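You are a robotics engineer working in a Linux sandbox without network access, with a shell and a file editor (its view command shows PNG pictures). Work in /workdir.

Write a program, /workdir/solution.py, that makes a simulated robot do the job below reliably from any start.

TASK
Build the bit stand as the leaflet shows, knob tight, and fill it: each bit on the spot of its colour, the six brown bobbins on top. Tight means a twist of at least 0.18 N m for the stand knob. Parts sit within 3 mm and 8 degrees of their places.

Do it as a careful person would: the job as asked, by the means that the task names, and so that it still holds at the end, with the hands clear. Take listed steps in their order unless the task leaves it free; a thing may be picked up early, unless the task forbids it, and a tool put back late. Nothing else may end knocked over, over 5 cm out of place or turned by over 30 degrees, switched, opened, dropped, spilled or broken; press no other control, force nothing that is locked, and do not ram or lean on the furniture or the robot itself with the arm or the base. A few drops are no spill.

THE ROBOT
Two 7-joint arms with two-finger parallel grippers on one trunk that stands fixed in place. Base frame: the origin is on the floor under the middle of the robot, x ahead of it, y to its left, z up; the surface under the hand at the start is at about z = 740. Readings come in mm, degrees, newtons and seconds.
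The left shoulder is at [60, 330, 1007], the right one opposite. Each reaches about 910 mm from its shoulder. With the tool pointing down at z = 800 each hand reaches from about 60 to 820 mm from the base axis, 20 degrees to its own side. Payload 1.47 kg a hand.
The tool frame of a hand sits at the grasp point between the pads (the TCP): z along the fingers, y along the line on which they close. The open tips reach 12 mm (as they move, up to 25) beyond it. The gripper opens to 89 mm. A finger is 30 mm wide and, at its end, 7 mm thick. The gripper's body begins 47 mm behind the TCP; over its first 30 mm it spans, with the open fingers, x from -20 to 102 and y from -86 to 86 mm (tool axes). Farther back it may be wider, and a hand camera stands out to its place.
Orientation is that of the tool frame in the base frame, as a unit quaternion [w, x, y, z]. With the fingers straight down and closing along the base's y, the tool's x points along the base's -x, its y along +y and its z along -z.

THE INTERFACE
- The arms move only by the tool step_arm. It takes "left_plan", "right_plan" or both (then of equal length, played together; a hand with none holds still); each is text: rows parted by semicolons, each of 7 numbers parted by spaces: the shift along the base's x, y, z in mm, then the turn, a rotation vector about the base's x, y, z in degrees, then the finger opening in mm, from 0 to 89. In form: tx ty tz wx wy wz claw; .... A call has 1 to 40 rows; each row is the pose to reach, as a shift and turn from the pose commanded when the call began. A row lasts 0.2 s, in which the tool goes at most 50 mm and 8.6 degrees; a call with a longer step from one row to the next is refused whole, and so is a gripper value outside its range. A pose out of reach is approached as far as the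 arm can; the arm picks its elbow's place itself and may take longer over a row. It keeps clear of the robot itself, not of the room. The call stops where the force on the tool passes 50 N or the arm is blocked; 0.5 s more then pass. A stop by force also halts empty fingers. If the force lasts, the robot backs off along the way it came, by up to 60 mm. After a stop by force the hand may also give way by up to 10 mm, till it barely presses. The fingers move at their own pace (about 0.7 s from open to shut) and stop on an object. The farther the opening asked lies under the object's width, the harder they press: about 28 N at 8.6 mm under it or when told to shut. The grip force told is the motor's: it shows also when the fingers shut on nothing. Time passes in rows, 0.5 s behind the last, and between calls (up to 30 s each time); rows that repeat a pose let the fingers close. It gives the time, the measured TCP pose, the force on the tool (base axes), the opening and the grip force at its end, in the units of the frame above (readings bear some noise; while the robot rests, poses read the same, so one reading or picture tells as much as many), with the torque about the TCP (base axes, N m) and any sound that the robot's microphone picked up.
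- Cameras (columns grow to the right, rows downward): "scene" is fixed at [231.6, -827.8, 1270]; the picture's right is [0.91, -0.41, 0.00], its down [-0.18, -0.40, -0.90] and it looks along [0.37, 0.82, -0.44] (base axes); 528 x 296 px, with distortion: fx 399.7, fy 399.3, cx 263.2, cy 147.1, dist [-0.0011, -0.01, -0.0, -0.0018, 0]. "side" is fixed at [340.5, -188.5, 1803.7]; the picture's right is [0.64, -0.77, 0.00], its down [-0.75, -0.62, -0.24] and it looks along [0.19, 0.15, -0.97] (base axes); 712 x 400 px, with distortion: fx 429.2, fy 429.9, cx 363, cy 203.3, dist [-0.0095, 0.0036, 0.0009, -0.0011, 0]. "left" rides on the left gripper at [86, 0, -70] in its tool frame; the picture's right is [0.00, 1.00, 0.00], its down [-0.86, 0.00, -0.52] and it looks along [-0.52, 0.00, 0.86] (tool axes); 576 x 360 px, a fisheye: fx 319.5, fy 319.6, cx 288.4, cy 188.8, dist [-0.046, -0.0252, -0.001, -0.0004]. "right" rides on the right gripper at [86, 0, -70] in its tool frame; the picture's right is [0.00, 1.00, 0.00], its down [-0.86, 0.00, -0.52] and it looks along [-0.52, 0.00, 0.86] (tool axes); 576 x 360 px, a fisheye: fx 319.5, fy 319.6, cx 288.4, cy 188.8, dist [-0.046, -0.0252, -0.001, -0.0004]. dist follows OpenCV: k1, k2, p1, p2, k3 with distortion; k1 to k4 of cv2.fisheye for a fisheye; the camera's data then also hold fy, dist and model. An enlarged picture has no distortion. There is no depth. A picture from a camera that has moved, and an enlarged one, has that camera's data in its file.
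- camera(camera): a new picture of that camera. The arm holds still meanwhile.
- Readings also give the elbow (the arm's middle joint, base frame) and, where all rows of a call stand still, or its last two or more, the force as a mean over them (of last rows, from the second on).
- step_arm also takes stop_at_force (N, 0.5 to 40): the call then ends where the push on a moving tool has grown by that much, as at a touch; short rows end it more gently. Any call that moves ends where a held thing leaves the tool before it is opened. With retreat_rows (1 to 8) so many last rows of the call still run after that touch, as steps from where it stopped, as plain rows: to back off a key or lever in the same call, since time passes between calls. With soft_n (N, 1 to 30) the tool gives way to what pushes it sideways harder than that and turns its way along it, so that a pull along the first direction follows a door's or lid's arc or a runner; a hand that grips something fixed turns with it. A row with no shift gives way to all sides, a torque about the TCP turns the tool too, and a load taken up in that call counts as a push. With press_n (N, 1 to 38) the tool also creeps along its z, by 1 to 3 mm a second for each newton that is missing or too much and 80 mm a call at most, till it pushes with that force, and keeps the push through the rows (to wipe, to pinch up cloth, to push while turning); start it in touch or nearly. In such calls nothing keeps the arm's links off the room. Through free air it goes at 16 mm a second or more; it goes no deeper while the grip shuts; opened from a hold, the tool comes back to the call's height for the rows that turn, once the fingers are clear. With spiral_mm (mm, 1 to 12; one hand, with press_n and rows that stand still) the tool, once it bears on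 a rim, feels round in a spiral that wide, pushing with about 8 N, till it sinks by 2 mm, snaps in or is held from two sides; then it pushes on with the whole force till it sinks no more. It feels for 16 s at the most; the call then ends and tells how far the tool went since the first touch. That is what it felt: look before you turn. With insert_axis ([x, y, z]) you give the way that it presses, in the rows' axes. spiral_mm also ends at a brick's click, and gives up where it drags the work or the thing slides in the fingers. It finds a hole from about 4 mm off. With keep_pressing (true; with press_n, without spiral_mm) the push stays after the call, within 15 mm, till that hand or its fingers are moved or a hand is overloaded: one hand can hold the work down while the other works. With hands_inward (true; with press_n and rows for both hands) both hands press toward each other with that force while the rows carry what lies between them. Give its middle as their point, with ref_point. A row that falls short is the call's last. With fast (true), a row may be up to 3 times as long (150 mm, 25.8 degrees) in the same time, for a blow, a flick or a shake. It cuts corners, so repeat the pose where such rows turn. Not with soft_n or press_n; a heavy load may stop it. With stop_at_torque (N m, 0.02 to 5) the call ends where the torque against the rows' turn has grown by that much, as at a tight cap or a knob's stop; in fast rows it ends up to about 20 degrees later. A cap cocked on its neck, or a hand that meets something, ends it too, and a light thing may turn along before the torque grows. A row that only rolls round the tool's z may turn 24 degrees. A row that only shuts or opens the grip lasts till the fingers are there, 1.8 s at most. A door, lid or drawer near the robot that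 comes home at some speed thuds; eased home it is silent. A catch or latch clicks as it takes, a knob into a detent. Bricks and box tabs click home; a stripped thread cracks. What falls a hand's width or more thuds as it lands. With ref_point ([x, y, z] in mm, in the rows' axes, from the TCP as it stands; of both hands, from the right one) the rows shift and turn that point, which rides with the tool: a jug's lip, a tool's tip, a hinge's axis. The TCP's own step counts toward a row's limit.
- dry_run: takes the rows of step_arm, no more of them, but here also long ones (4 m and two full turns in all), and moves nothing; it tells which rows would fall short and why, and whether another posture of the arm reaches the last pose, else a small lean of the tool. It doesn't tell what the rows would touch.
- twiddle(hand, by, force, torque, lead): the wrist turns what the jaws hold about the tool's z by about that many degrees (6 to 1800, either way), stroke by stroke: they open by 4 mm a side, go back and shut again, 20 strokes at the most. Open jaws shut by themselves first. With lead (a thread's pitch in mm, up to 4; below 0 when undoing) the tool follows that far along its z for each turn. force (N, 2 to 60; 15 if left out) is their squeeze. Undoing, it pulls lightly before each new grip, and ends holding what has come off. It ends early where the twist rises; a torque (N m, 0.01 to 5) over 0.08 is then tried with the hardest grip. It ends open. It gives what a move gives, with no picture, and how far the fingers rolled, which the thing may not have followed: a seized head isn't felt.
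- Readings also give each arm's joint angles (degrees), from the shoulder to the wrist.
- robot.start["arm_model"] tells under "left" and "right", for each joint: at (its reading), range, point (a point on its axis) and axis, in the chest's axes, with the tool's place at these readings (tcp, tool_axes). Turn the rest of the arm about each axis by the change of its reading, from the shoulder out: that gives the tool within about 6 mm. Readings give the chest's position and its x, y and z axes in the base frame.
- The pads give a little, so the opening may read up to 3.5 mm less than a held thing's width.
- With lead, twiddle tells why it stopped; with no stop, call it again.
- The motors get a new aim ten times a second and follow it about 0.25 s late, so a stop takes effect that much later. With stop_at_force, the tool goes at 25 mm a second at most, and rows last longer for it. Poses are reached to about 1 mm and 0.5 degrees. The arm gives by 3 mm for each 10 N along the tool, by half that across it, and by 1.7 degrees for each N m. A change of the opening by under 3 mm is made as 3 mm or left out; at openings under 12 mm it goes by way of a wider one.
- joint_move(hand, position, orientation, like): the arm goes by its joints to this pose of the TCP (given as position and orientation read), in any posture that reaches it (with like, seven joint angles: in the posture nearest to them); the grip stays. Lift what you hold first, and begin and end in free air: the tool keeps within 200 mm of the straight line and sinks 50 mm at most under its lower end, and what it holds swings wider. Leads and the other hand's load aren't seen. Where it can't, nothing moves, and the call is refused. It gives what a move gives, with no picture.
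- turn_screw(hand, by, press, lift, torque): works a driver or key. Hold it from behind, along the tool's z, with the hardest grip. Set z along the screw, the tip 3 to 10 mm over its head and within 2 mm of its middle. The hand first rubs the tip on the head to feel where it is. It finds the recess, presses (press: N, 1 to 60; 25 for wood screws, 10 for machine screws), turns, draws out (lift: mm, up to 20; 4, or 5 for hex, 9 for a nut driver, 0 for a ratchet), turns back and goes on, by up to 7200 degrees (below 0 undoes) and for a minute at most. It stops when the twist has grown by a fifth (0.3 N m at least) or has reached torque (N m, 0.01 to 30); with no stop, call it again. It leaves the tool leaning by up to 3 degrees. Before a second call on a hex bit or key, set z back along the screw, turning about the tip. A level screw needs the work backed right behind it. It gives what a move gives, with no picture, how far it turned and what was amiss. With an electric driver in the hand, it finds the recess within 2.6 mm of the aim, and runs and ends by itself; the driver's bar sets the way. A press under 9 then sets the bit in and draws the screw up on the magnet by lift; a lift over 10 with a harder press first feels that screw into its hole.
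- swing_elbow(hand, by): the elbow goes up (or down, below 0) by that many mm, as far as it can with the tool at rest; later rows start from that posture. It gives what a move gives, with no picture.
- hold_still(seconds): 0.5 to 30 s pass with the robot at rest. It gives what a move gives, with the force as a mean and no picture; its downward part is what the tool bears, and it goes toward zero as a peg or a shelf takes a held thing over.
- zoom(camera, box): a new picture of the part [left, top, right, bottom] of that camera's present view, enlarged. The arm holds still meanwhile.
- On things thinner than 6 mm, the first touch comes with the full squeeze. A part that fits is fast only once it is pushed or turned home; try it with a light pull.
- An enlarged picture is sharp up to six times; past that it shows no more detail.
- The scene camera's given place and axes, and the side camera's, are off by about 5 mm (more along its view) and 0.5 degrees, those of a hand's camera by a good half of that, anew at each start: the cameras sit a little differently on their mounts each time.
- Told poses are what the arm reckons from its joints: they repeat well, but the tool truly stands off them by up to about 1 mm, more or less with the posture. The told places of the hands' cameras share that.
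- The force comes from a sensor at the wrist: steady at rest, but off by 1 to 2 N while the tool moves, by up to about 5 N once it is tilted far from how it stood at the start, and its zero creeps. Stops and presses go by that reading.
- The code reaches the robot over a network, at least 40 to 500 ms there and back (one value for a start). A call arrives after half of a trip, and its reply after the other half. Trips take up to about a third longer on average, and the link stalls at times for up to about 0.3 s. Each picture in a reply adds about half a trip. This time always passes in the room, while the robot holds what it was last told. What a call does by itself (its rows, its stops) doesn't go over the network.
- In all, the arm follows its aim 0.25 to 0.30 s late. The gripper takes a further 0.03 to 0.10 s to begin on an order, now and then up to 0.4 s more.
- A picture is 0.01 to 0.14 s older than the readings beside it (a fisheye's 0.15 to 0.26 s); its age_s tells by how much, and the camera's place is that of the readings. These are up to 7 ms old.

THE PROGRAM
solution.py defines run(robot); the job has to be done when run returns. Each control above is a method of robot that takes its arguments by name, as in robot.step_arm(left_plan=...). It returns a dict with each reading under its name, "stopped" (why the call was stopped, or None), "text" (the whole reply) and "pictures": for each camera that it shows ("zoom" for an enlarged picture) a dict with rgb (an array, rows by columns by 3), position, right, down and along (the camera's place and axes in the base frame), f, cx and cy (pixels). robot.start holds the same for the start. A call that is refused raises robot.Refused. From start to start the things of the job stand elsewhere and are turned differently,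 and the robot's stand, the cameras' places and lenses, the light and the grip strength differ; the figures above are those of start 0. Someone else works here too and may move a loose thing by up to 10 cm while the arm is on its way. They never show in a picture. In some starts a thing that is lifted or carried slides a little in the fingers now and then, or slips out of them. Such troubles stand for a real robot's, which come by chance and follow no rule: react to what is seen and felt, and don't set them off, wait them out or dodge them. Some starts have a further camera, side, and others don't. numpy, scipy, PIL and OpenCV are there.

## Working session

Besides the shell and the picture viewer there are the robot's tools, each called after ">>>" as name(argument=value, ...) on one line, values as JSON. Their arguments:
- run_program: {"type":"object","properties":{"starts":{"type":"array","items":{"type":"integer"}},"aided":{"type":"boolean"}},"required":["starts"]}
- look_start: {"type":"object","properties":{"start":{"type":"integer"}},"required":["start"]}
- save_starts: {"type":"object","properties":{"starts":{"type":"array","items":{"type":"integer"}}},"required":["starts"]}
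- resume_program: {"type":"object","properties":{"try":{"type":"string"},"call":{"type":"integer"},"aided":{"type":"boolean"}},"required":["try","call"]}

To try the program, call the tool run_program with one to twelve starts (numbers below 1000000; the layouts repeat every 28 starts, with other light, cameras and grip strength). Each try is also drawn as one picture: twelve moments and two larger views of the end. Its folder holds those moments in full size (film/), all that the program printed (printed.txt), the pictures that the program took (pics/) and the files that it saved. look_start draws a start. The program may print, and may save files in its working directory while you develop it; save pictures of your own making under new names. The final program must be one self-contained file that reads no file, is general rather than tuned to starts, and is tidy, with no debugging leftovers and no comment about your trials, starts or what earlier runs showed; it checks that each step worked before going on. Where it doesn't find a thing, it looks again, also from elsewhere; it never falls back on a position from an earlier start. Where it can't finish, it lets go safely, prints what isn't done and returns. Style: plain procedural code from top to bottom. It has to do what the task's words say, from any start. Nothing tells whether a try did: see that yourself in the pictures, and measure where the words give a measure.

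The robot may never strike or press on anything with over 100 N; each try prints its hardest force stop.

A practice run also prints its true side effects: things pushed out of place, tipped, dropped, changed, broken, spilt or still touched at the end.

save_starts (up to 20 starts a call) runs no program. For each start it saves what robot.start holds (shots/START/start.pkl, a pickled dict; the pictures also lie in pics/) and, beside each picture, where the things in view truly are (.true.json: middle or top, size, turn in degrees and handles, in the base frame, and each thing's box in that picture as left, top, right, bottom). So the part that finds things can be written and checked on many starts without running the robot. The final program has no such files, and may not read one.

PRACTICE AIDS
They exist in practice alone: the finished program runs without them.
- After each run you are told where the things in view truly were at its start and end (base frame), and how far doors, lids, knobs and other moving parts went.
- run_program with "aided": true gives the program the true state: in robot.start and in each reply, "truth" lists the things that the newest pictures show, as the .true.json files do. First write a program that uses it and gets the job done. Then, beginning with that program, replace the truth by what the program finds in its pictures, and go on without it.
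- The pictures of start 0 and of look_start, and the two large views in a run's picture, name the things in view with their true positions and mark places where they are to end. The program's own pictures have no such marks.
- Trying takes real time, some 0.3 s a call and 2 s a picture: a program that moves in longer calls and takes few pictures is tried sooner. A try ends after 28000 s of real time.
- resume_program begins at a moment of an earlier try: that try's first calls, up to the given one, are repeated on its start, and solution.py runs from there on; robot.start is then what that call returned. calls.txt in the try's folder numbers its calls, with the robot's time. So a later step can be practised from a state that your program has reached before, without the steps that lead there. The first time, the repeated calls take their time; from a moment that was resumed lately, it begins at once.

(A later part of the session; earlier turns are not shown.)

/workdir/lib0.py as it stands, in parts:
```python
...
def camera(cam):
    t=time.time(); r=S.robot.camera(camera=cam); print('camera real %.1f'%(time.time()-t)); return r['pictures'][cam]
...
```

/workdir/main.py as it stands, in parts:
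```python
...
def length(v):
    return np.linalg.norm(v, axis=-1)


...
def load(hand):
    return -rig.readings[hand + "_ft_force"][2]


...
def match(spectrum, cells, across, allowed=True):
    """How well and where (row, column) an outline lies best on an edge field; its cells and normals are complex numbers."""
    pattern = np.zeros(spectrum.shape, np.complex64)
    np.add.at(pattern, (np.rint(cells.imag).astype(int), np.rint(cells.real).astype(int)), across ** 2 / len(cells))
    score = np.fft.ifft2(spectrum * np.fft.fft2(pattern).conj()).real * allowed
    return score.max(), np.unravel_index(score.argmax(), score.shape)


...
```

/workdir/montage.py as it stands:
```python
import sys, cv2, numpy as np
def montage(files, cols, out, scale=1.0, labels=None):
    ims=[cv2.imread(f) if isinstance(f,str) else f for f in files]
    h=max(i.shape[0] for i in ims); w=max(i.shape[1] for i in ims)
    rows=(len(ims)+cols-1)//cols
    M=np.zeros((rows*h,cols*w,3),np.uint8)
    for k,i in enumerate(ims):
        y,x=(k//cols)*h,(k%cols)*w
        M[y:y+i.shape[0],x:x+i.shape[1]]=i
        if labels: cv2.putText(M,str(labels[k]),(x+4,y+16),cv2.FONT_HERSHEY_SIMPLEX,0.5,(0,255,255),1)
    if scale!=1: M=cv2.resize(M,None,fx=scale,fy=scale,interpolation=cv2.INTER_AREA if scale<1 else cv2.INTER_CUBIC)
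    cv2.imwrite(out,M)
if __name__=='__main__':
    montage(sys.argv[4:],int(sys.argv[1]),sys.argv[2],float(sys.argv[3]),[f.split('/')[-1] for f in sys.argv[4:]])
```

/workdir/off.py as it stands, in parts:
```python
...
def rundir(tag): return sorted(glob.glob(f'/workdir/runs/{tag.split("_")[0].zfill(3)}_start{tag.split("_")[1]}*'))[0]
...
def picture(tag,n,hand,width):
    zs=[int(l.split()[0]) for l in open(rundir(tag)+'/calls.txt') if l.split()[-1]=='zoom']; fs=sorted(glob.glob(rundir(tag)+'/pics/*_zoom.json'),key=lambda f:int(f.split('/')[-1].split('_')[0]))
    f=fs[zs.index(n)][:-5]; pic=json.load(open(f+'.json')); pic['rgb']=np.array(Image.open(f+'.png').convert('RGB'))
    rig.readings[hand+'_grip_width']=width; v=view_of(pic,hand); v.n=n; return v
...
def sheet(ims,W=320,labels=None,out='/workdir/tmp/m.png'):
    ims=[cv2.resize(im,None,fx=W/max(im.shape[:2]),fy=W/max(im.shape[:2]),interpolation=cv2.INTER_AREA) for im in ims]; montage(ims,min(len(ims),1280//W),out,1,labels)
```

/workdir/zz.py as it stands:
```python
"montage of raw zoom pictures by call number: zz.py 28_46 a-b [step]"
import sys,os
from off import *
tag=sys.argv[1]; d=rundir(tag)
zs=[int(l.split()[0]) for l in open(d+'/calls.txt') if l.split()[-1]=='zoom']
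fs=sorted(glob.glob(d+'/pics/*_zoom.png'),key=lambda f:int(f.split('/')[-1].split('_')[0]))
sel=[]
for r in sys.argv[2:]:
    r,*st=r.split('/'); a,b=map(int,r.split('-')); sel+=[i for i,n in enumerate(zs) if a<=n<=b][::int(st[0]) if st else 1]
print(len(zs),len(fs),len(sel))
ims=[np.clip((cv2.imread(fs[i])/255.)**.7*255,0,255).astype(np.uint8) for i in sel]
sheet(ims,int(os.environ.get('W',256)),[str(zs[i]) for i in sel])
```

View /workdir/tmp/m.png

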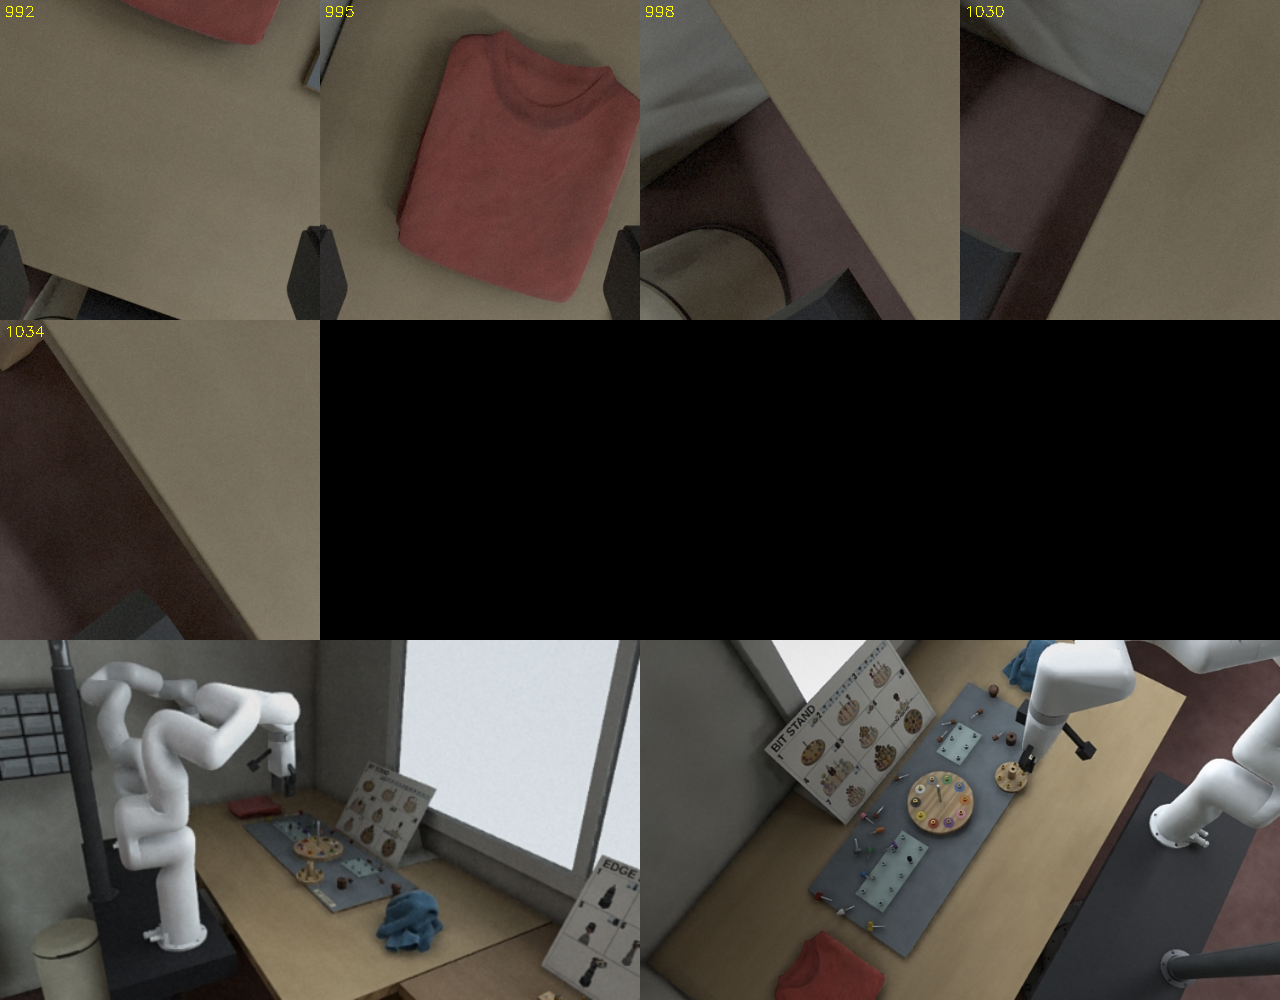

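```bash
cd /workdir; python - <<'E'
import glob
for d in sorted(glob.glob('runs/028_start*')):
    L=[l.split() for l in open(d+'/calls.txt')]; i=[k for k,l in enumerate(L) if l[-1]=='twiddle'][0]
    print(d[-2:],' '.join(f'{L[k][-1][0]}{float(L[k][1])-float(L[k-1][1]):.1f}' for k in range(i-10,i+10)))
E
grep -h -B4 "twiddle" runs/024_start18/log.txt | grep "^ *#" | head -6| cut -c1-300;  grep -h -B4 "twiddle" runs/024_start19/log.txt | grep "^ *#" | head -6| cut -c1-300
```

```text
26 h1.4 z0.2 s2.1 s2.0 s1.7 j2.8 s5.4 s6.0 s2.2 s1.6 t63.4 h1.3 z0.3 s1.3 t60.8 h1.3 z0.3 s1.3 t34.8 t12.1
27 z0.2 s1.3 s1.0 s1.8 s2.8 j2.7 s5.5 s6.0 s2.0 s1.6 t61.7 h1.4 z0.3 s1.2 t60.4 h1.4 z0.2 s1.3 t43.9 t11.6
40 z0.1 s0.9 s0.9 s1.8 s1.5 j2.5 s5.3 s5.8 s2.0 s1.5 t63.2 h1.2 z0.1 s1.1 t60.9 h1.2 z0.1 s1.1 t42.1 t12.4
41 h1.6 z0.4 s1.5 s2.3 s2.3 j3.0 s5.7 s6.2 s2.1 s1.8 t62.2 h1.6 z0.4 s1.6 t60.5 h1.6 z0.4 s1.5 t35.6 t12.2
42 h1.2 z0.1 s1.0 s1.9 s2.2 j2.6 s5.3 s5.9 s1.8 s1.4 t61.8 h1.2 z0.1 s1.0 t59.5 h1.2 z0.1 s1.0 t33.9 t11.9
43 z0.2 s1.1 s0.9 s1.8 s2.2 j2.6 s5.3 s5.9 s1.9 s1.5 t61.0 h1.3 z0.2 s1.1 t61.2 h1.3 z0.2 s1.1 t34.6 t11.7
44 h1.3 z0.1 s1.2 s2.1 s1.7 j2.8 s5.3 s6.7 s2.0 s1.5 t64.1 h1.3 z0.2 s1.1 t61.0 h1.3 z0.1 s1.2 t34.5 t11.4
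45 h1.6 z0.6 s2.3 s2.4 s2.0 j3.0 s5.8 s6.2 s2.1 s1.9 t61.2 h1.8 z0.6 s1.7 t60.5 h1.7 z0.5 s1.7 t34.0 t12.6
46 h1.3 z0.1 s1.0 s1.9 s1.6 j2.7 s5.3 s5.9 s1.9 s1.5 t63.2 h1.2 z0.2 s1.0 t60.5 h1.2 z0.1 s1.1 s0.9 s1.6
47 h1.3 z0.2 s1.0 s1.7 s2.1 j2.5 s5.4 s5.9 s1.8 s1.5 t61.7 h1.3 z0.1 s1.2 t60.3 h1.3 z0.2 s1.1 t35.2 t11.5
48 h1.2 z0.3 s1.0 s2.0 s1.5 j2.6 s5.3 s5.9 s2.0 s1.4 t61.8 h1.2 z0.2 s1.1 t60.2 h1.3 z0.2 s1.8 t35.0 t12.7
49 z0.1 s1.3 s0.8 s1.6 s2.5 j2.8 s5.3 s5.9 s2.0 s1.5 t61.9 h1.3 z0.2 s1.1 t60.0 h1.3 z0.2 s1.1 t34.4 t11.5
   #756 step_arm l6 {'stop_at_force': 5} t1391 p[496.  132.4 859.8] w0.0 g22.6 F[0.3 0.2 0.1] M-0.08 J[ 16   3  -2 147 120  40 120]  
   #757 step_arm l4 {'stop_at_force': 4} t1397 p[560.2  39.5 794.5] w0.0 g22.0 F[0.3 0.1 0.1] M-0.05 J[ 22  27   2 126 134  37 112]  
   #758 step_arm l5 {'stop_at_force': 3} t1398 p[560.4  39.7 786.8] w0.0 g21.8 F[0.3 0.1 0.4] M-0.05 J[ 22  28   2 125 135  38 111] STOP stopped in row 5 (left hand): the force on the tool changed by as much as was asked; the commanded pose now lies on the row's line, as far along as the tool got 
   #759 step_arm l4 {'press_n': 14, 'insert_axis': [0, 0, -1], 'keep_pressing': True} t1400 p[560.7  39.4 786.3] w0.0 g22.2 F[-5.9  2.3 15.1] M-0.05 J[ 22  28   2 126 135  39 110]  
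   #760 twiddle r {'by': 1800, 'force': 15, 'torque': 0.26, 'lead': 1.5} t1462 p[621.9 -39.8 905.9] w42.7 g0.1 F[ 1.4 -0.7 -1.5] M-0.01 J[ 42  37 -21  77  13  68 164]  fingers rolled: 1050.0|strokes: 7
   #763 step_arm r1  t1464 p[621.4 -39.7 900.6] w42.7 g0.1 F[ 1.5 -0.7 -1.2] M-0.02 J[ 42  37 -21  78  14  68 164]  
   #910 step_arm l6 {'stop_at_force': 5} t1654 p[495.3 231.5 859. ] w0.0 g22.4 F[ 0.5 -0.5  0.4] M0.0 J[  0   2  -4 149 102  49 124]  
   #911 step_arm l4 {'stop_at_force': 4} t1660 p[560.9 140.2 795.3] w0.0 g22.8 F[0.2 0.1 0.8] M0.0 J[  7  23   2 132 120  44 114]  
   #912 step_arm l5 {'stop_at_force': 3} t1662 p[561.6 141.5 786.6] w0.0 g23.1 F[ 0.4 -0.1  0.9] M-0.01 J[  7  24   2 132 121  44 113] STOP stopped in row 5 (left hand): the force on the tool changed by as much as was asked; the commanded pose now lies on the row's line, as far along as the tool got
   #913 step_arm l4 {'press_n': 14, 'insert_axis': [0, 0, -1], 'keep_pressing': True} t1663 p[561.6 141.4 786.1] w0.0 g22.3 F[-6.3  2.9 16.5] M-0.01 J[  7  25   2 132 121  46 112]  
   #914 twiddle r {'by': 1800, 'force': 15, 'torque': 0.26, 'lead': 1.5} t1724 p[619.9  59.4 900.5] w42.5 g0.1 F[ 0.4  0.3 -0.4] M-0.02 J[ 43  49 -15  57  12  74 152]  fingers rolled: 940.0|strokes: 6
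   #917 step_arm r1  t1726 p[619.4  59.4 898.6] w42.5 g0.1 F[ 0.2  0.1 -0.4] M-0.01 J[ 43  49 -15  58  12  74 152]  
```

```bash
cd /workdir; cat > solution.py <<'E'
import sys; sys.path.insert(0,"/workdir")
def run(robot):
    exec(open('/workdir/probe.py').read(),{'robot':robot})
E
cat > probe.py <<'E'
s=robot.start
hand=max(('left','right'),key=lambda h:s[h+'_position'][2]); helper='left' if hand=='right' else 'right'
def show(r):
    print(r['t'],hand,r[hand+'_position'],r[hand+'_ft_force'],helper,r[helper+'_position'],r[helper+'_ft_force'],r.get('stopped'),r.get('fingers rolled'),[ (t.get('name'),t.get('middle')) for t in r.get('truth',[]) if 'base' in str(t.get('name'))])
show(s)
r=robot.twiddle(hand=hand,by=1800,force=15,torque=0.26,lead=1.5); show(r); print(r['text'])
show(robot.camera(camera='scene'))
E
```

```text
(no output)
```

>>> resume_program(try="028_start46", call=767, aided=true)

```text
start 46: the program crashed; ended at 1511 s after 2 calls; force stops 0; side effects: bs base is still touched; picture: runs/029_start46/film.png
truly, at the start (base frame, mm): bit stand base middle [620.0, -40.0, 809.0], turned -90.0 degrees; barrel stone middle [758.0, 105.0, 757.0], turned 87.0 degrees; bullet stone middle [720.0, 122.0, 755.0], turned -35.0 degrees; ball stone middle [661.0, 231.0, 756.0], turned 89.0 degrees; cup stone middle [696.0, 184.0, 754.0], turned -169.0 degrees; saucer stone middle [736.0, 180.0, 760.0], turned -131.0 degrees; felt cone middle [657.0, 328.0, 756.0], turned 146.0 degrees; rubber point middle [592.0, 138.0, 776.0], turned -90.0 degrees; bristle wheel middle [566.0, 317.0, 759.0], turned -58.0 degrees; flap wheel middle [720.0, 334.0, 758.0], turned 106.0 degrees; buffing wheel middle [659.0, 140.0, 764.0],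 turned -26.0 degrees; turned spacer middle [560.0, -310.0, 764.0], turned -90.0 degrees; upper tier middle [499.0, -211.0, 778.0], turned -104.0 degrees; sanding bobbin middle [743.0, -261.0, 755.0], turned -40.0 degrees; sanding bobbin middle [756.0, -46.0, 755.0], turned 144.0 degrees; sanding bobbin middle [691.0, -330.0, 755.0], turned -17.0 degrees
truly, at the end (base frame, mm): bit stand base middle [610.0, -41.0, 809.0], turned -85.0 degrees; barrel stone middle [544.0, -48.0, 791.0], turned 110.0 degrees; bullet stone middle [559.0, -86.0, 794.0], turned 100.0 degrees; ball stone middle [595.0, -107.0, 792.0], turned 65.0 degrees; cup stone middle [635.0, -103.0, 791.0], turned -120.0 degrees; saucer stone middle [666.0, -76.0, 791.0], turned 103.0 degrees; felt cone middle [675.0, -35.0, 794.0], turned 2.0 degrees; rubber point middle [661.0, 2.0, 794.0], turned -129.0 degrees; bristle wheel middle [625.0, 22.0, 791.0], turned -164.0 degrees; flap wheel middle [585.0, 19.0, 791.0], turned 83.0 degrees; buffing wheel middle [553.0, -7.0, 790.0], turned 95.0 degrees; turned spacer middle [610.0, -41.0, 785.0], turned 44.0 degrees; upper tier middle [610.0, -41.0, 829.0], turned -154.0 degrees; sanding bobbin middle [743.0, -261.0, 755.0], turned -40.0 degrees; sanding bobbin middle [756.0, -46.0, 755.0], turned 144.0 degrees; sanding bobbin middle [691.0, -330.0, 755.0], turned -17.0 degrees
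1491.0 right [621.2, -40.9, 907.3] [-0.4, 0.3, 0.1] left [562.4, 39.7, 790.2] [-7.4, 3.8, 14.7] None None [('bit stand base', None)]
1510.5 right [620.7, -41.1, 903.5] [-0.2, 0.3, 0.4] left [563.7, 39.2, 790.0] [-5.0, 2.6, 13.2] the grip shut on nothing 110.0 [('bit stand base', None)]
t: 1510.5
left_position: [563.7, 39.2, 790.0]
left_orientation: [0.48, 0.82, 0.269, 0.159]
left_ft_force: [-5.0, 2.6, 13.2]
left_mean force: [-5.18, 2.66, 13.27]
left_still pressing with: 14
left_moment: [0.02, -0.03, 0.1]
left_grip_width: 0.0
left_gripper_force: 22.1
left_joint angles: [21.9, 27.8, 1.5, 125.0, 135.6, 38.3, -69.2]
left_elbow: [228.9, 260.1, 1241.9]
right_position: [620.7, -41.1, 903.5]
right_orientation: [0.004, 0.931, 0.365, 0.004]
right_ft_force: [-0.2, 0.3, 0.4]
right_mean force: [-0.3, 0.28, 0.29]
right_moment: [-0.04, -0.05, 0.0]
right_grip_width: 0.0
right_gripper_force: 22.2
right_joint angles: [18.7, 35.0, 12.0, 79.6, -8.0, 65.8, -11.0]
right_elbow: [255.0, -252.0, 1217.9]
chest position: [-0.3, 0.2, 1006.9]
chest axes: [[1.0, 0.0, 0.0003], [0.0, 1.0, 0.0], [-0.0003, 0.0, 1.0]]
fingers rolled: 110.0
strokes: 2
stopped: the grip shut on nothing
Traceback (most recent call last):
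  File "solution.py", line 3, in run
    exec(open('/workdir/probe.py').read(),{'robot':robot})
    ~~~~^^^^^^^^^^^^^^^^^^^^^^^^^^^^^^^^^^^^^^^^^^^^^^^^^^
  File "<string>", line 7, in <module>
  File "<string>", line 4, in show
KeyError: 't'
```

```bash
cd /workdir; cp main.py solution.py; cat > seq.py <<'E'
"compact call sequence with camera places: seq.py 28_26 a-b"
import sys
from off import *
d=rundir(sys.argv[1]); a,b=map(int,sys.argv[2].split('-')); L=[l.split() for l in open(d+'/calls.txt')]; zs=[int(l[0]) for l in L if l[-1]=='zoom']
fs=sorted(glob.glob(d+'/pics/*_zoom.json'),key=lambda f:int(f.split('/')[-1].split('_')[0]))
prev=a-1
for n,f in zip(zs,fs):
    if a<=n<=b:
        j=json.load(open(f)); print(n,''.join(l[-1][0] for l in L[prev:n-1]).replace('h',''),int(j['f']),*np.round(j['position']).astype(int),end=' | '); prev=n
E
python - <<'E'
import glob,json,numpy as np
from off import *
for tag in('28_26','28_27'):
    d=rundir(tag); L=[l.split() for l in open(d+'/calls.txt')]; zs=[int(l[0]) for l in L if l[-1]=='zoom']
    fs=sorted(glob.glob(d+'/pics/*_zoom.json'),key=lambda f:int(f.split('/')[-1].split('_')[0]))
    out=[]
    for n,f in zip(zs,fs):
        j=json.load(open(f)); e,a=np.array(j['position']),np.array(j['along']); t=np.array([686,10,800])
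        if e[2]<960 and length(np.cross(t-e,a))<22: out.append(n)
    print(tag,out)
E
```

```text
28_26 [90, 399, 403, 413, 417, 427, 431, 441, 445, 456, 460, 469, 473, 483, 487, 533, 537, 546, 579, 1156, 1262]
28_27 [90, 372, 377, 387, 391, 401, 405, 416, 420, 429, 433, 443, 447, 458, 462, 509, 524, 539, 554, 567, 582, 597, 642, 851, 856, 859, 863, 866, 870, 878, 1394]
```

```bash
cd /workdir; W=256 python zz.py 28_26 396-492
```

```text
279 279 28
```

View /workdir/tmp/m.png

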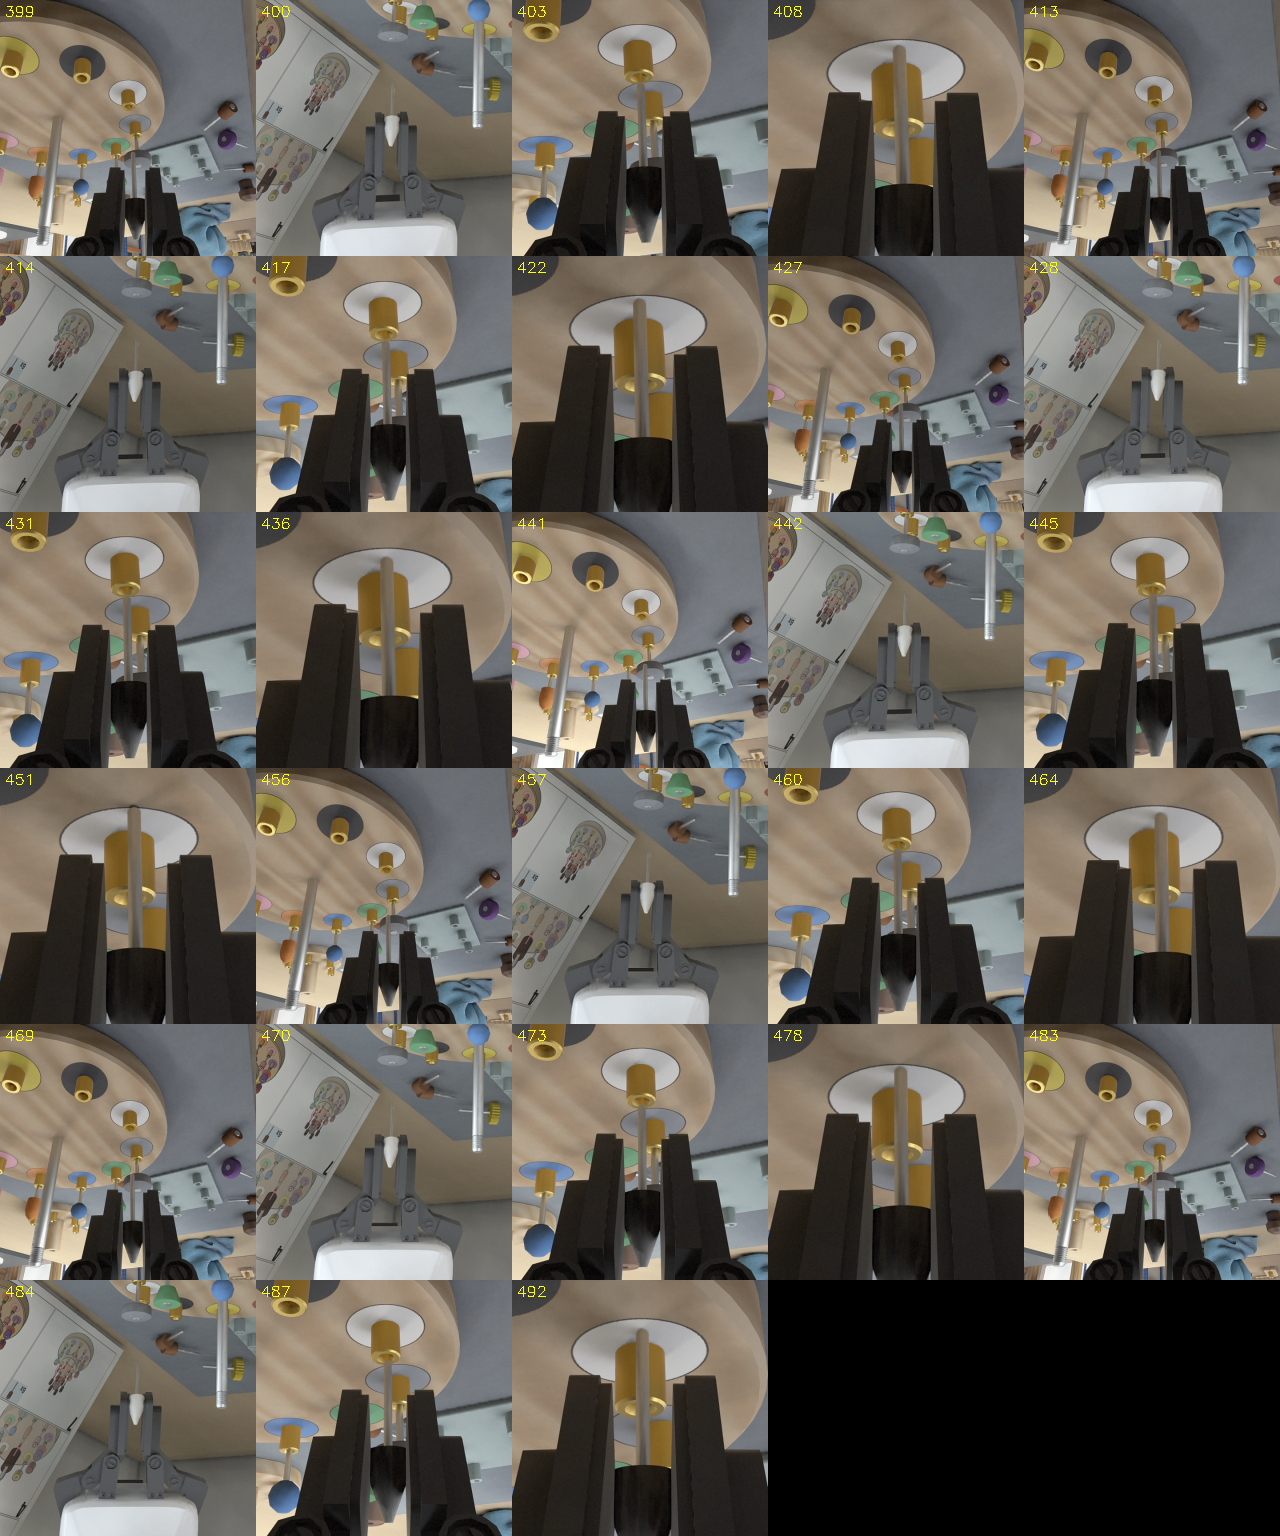

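```bash
cd /workdir; python - <<'E'
import glob,re
for d in sorted(glob.glob('runs/02[234]_start*')):
    try: txt=open(d+'/log.txt').read()
    except: continue
    for blk in txt.split('\n=== ')[1:]:
        name=blk.split(' call')[0]; seq=[]
        for l in blk.split('\n'):
            m=re.match(r'\s+sunk \[(.*)\]',l)
            if m: v=[float(x) for x in m.group(1).split()]; seq.append('%.1f'%v[2])
            if l.strip().startswith('beside'): seq.append('B' if 'True' in l else 'ok')
            if l.strip().startswith('tip'): seq.append('|')
        if seq.count('|')>2 or 'B' in seq: print(d[5:],name,blk.split()[3],' '.join(seq))
E
```

```text
022_start29 brown bobbin 1333 | 6.6 13.0 B | 6.9 12.8 ok
022_start31 grey bit 91 | 9.4 12.9 B | 7.5 13.1 B | 6.3 13.2 ok
022_start31 white bit 739 | | | 4.6 9.8 12.1 ok
022_start32 white bit 541 | -1.3 | -1.6 | -1.3 | 3.0 7.8 11.8 ok
022_start32 brown bobbin 1281 | 8.1 12.7 B | 7.2 13.0 B | 6.6 13.3 B | 8.1 13.1 ok
022_start35 white bit 656 | 8.1 13.7 B | 1.0 8.8 13.9 B | 1.5 8.8 12.6 B | 5.4 14.4 B | -0.6 | |
022_start35 white bit 778 | | 6.8 13.0 B | 0.9 1.0 | -0.0 | -0.1 | 9.7 12.9 B | -0.6
022_start39 white bit 666 | 8.8 13.5 B | 7.7 11.2 11.2 B | | 7.3 10.2 10.3 ok
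024_start15 yellow bit 448 | 8.8 13.2 B | 6.1 12.6 B | 8.8 12.6 B | 9.3 12.7 B | 4.5 8.8 12.6 B | 9.0 12.6 B | 7.3 12.8 B
024_start15 yellow bit 567 | 7.0 12.1 B | 8.6 12.8 B | 9.1 12.6 B | 8.6 13.0 B | -0.6 | -0.5 | 9.2 12.6 B
024_start15 yellow bit 683 | 8.6 13.0 B | 6.4 12.8 B | 6.8 12.2 B | 9.4 12.6 B | 6.8 12.4 B | 9.5 12.7 B | 5.1 12.4 B
024_start15 yellow bit 971 | 9.2 13.0 B | 5.5 12.9 B | 7.8 12.7 B | 8.4 12.4 B | 0.2 | 8.3 13.5 B | 0.3
024_start15 yellow bit 1084 | 7.7 13.0 B | 8.8 13.1 B | 3.3 8.8 12.4 B | 8.3 12.1 ok
024_start16 white bit 675 | 8.4 12.1 B | 9.2 12.1 B | 9.1 12.6 B | 6.7 12.6 B | -1.0 | -0.8 | 8.7 12.4 B
024_start16 white bit 784 | | | | | | 8.8 14.2 ok
024_start17 blue bit 144 | 8.3 12.0 B | | 8.9 12.5 ok
024_start19 blue bit 216 | | | 8.5 13.1 ok
024_start20 brown bobbin 865 | 9.1 13.2 B | 3.6 9.0 13.2 ok
024_start23 white bit 698 | -0.5 | -0.5 | -0.6 | | | 1.7 1.8 | 9.7 14.6 ok
024_start24 brown bobbin 1268 | 9.1 13.0 B
```

```bash
cd /workdir; W=256 python zz.py 28_27 358-391 466-480 500-600; grep -n "SOCKET_HEIGHT, \|SOCKET_FLOOR =\|SOCKET_HEIGHT =" src/d_models.py
```

```text
340 340 37
23:SOCKET_HEIGHT, SOCKET_FLOOR = 12.3, -0.5  # above the wood
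```

View /workdir/tmp/m.png

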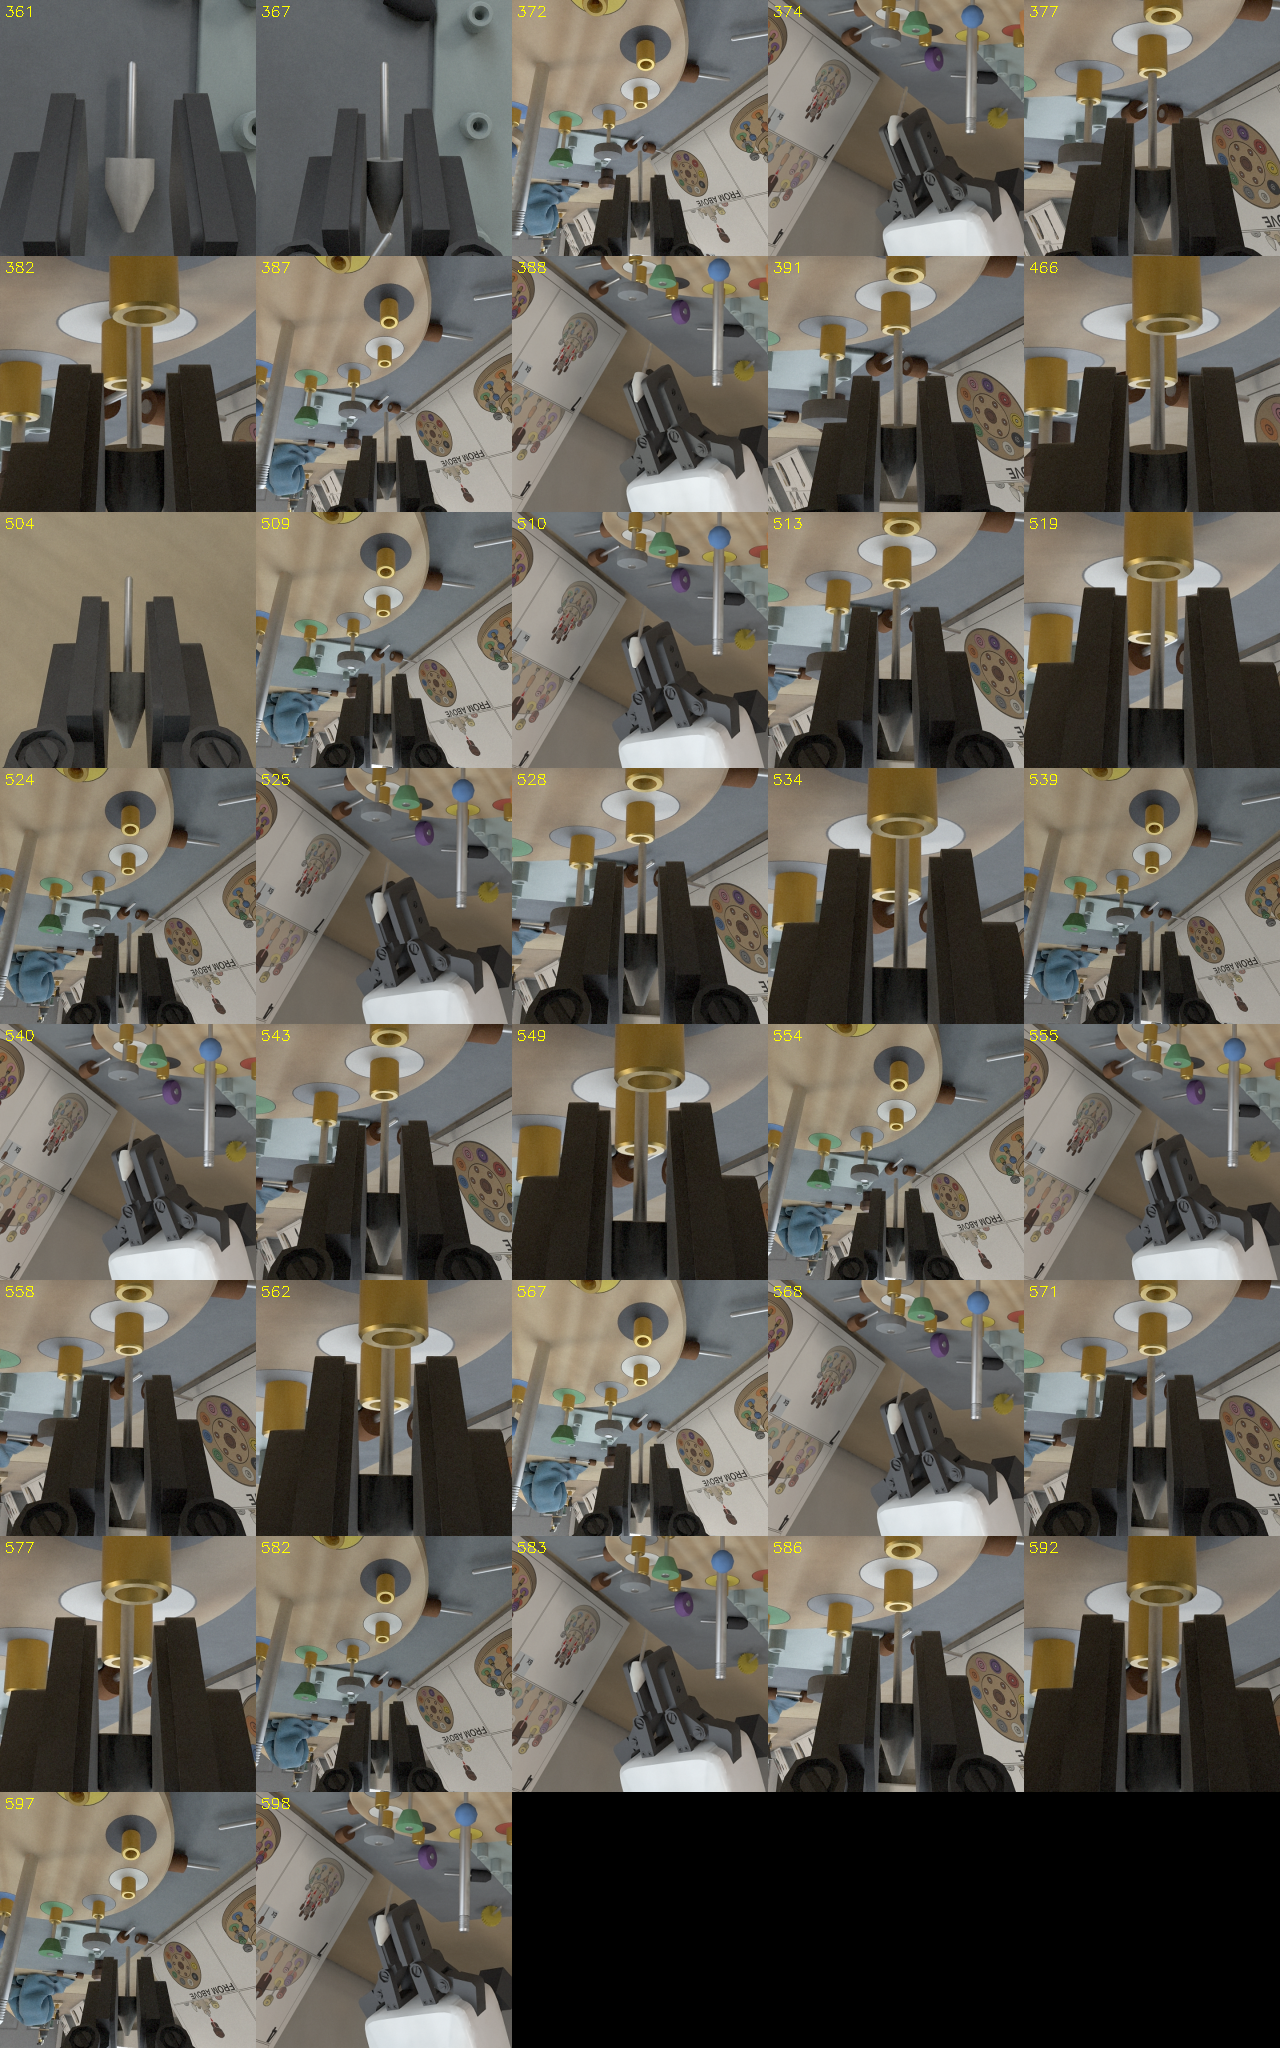

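```bash
cd /workdir; cat > t73.py <<'E'
from off import *
ims=[];labs=[]
for d in sorted(glob.glob('runs/02[247]_start*')):
    n=None; sunk=None; k=0
    for l in open(d+'/log.txt'):
        m=re.match(r'\s+#(\d+) zoom',l)
        if m: n=int(m.group(1))
        m=re.match(r'\s+sunk \[(.*)\]',l)
        if m: sunk=float(m.group(1).split()[2])
        if l.startswith('==='): k=0
        if l.strip()=='beside True':
            k+=1
            if d.endswith('024_start15') and k>1: continue
            f=glob.glob(f'{d}/dbg/{n:04d}_*'); ims.append(cv2.imread(f[0])); labs.append(f'{d[6:8]}_{d[-2:]} {n} {sunk:.1f}')
print(len(ims)); sheet(ims,213,labs)
E
python t73.py
```

```text
Traceback (most recent call last):
  File "/workdir/t73.py", line 14, in <module>
    f=glob.glob(f'{d}/dbg/{n:04d}_*'); ims.append(cv2.imread(f[0])); labs.append(f'{d[6:8]}_{d[-2:]} {n} {sunk:.1f}')
                          ^^^^^^^
TypeError: unsupported format string passed to NoneType.__format__
```

```bash
cd /workdir && ls && cmp main.py solution.py && echo same && wc -l src/*.py && diff -r src tmp/src_before_28 && echo srcsame
```

```text
__pycache__
bcmp.py
bench.py
bf.py
build.py
dd.py
dev.py
dev_solution.py
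eng.py
exp1.py
exp2.py
exp3.py
fin.py
kin.py
lg.py
lib0.py
main.py
mm.py
montage.py
off.py
opt.json
ov.py
pics
probe.py
runs
seats.py
seq.py
shots
solution.py
src
start0
t1.py
t10.py
t11.py
t12.py
t13.py
t14.py
t15.py
t16.py
t17.py
t18.py
t19.py
t2.py
t20.py
t21.py
t22.py
t23.py
t24.py
t25.py
t26.py
t27.py
t28.py
t29.py
t3.py
t30.py
t31.py
t32.py
t33.py
t34.py
t35.py
t36.py
t37.py
t38.py
t39.py
t4.py
t40.py
t41.py
t42.py
t43.py
t44.py
t45.py
t46.py
t47.py
t48.py
t49.py
t5.py
t50.py
t51.py
t52.py
t53.py
t54.py
t55.py
t56.py
t57.py
t58.py
t59.py
t6.py
t60.py
t61.py
t62.py
t63.py
t64.py
t65.py
t66.py
t67.py
t68.py
t69.py
t7.py
t70.py
t71.py
t72.py
t73.py
t8.py
t9.py
t_base.py
t_kin.py
t_prof.py
t_surv.py
tmp
trial.py
zz.py
same
   110 src/a_head.py
   213 src/b_arm.py
   182 src/c_eye.py
    91 src/d_models.py
   399 src/e_scene.py
   208 src/f_survey.py
   375 src/g_plan.py
   520 src/h_act.py
   183 src/i_job.py
  2281 total
srcsame
```

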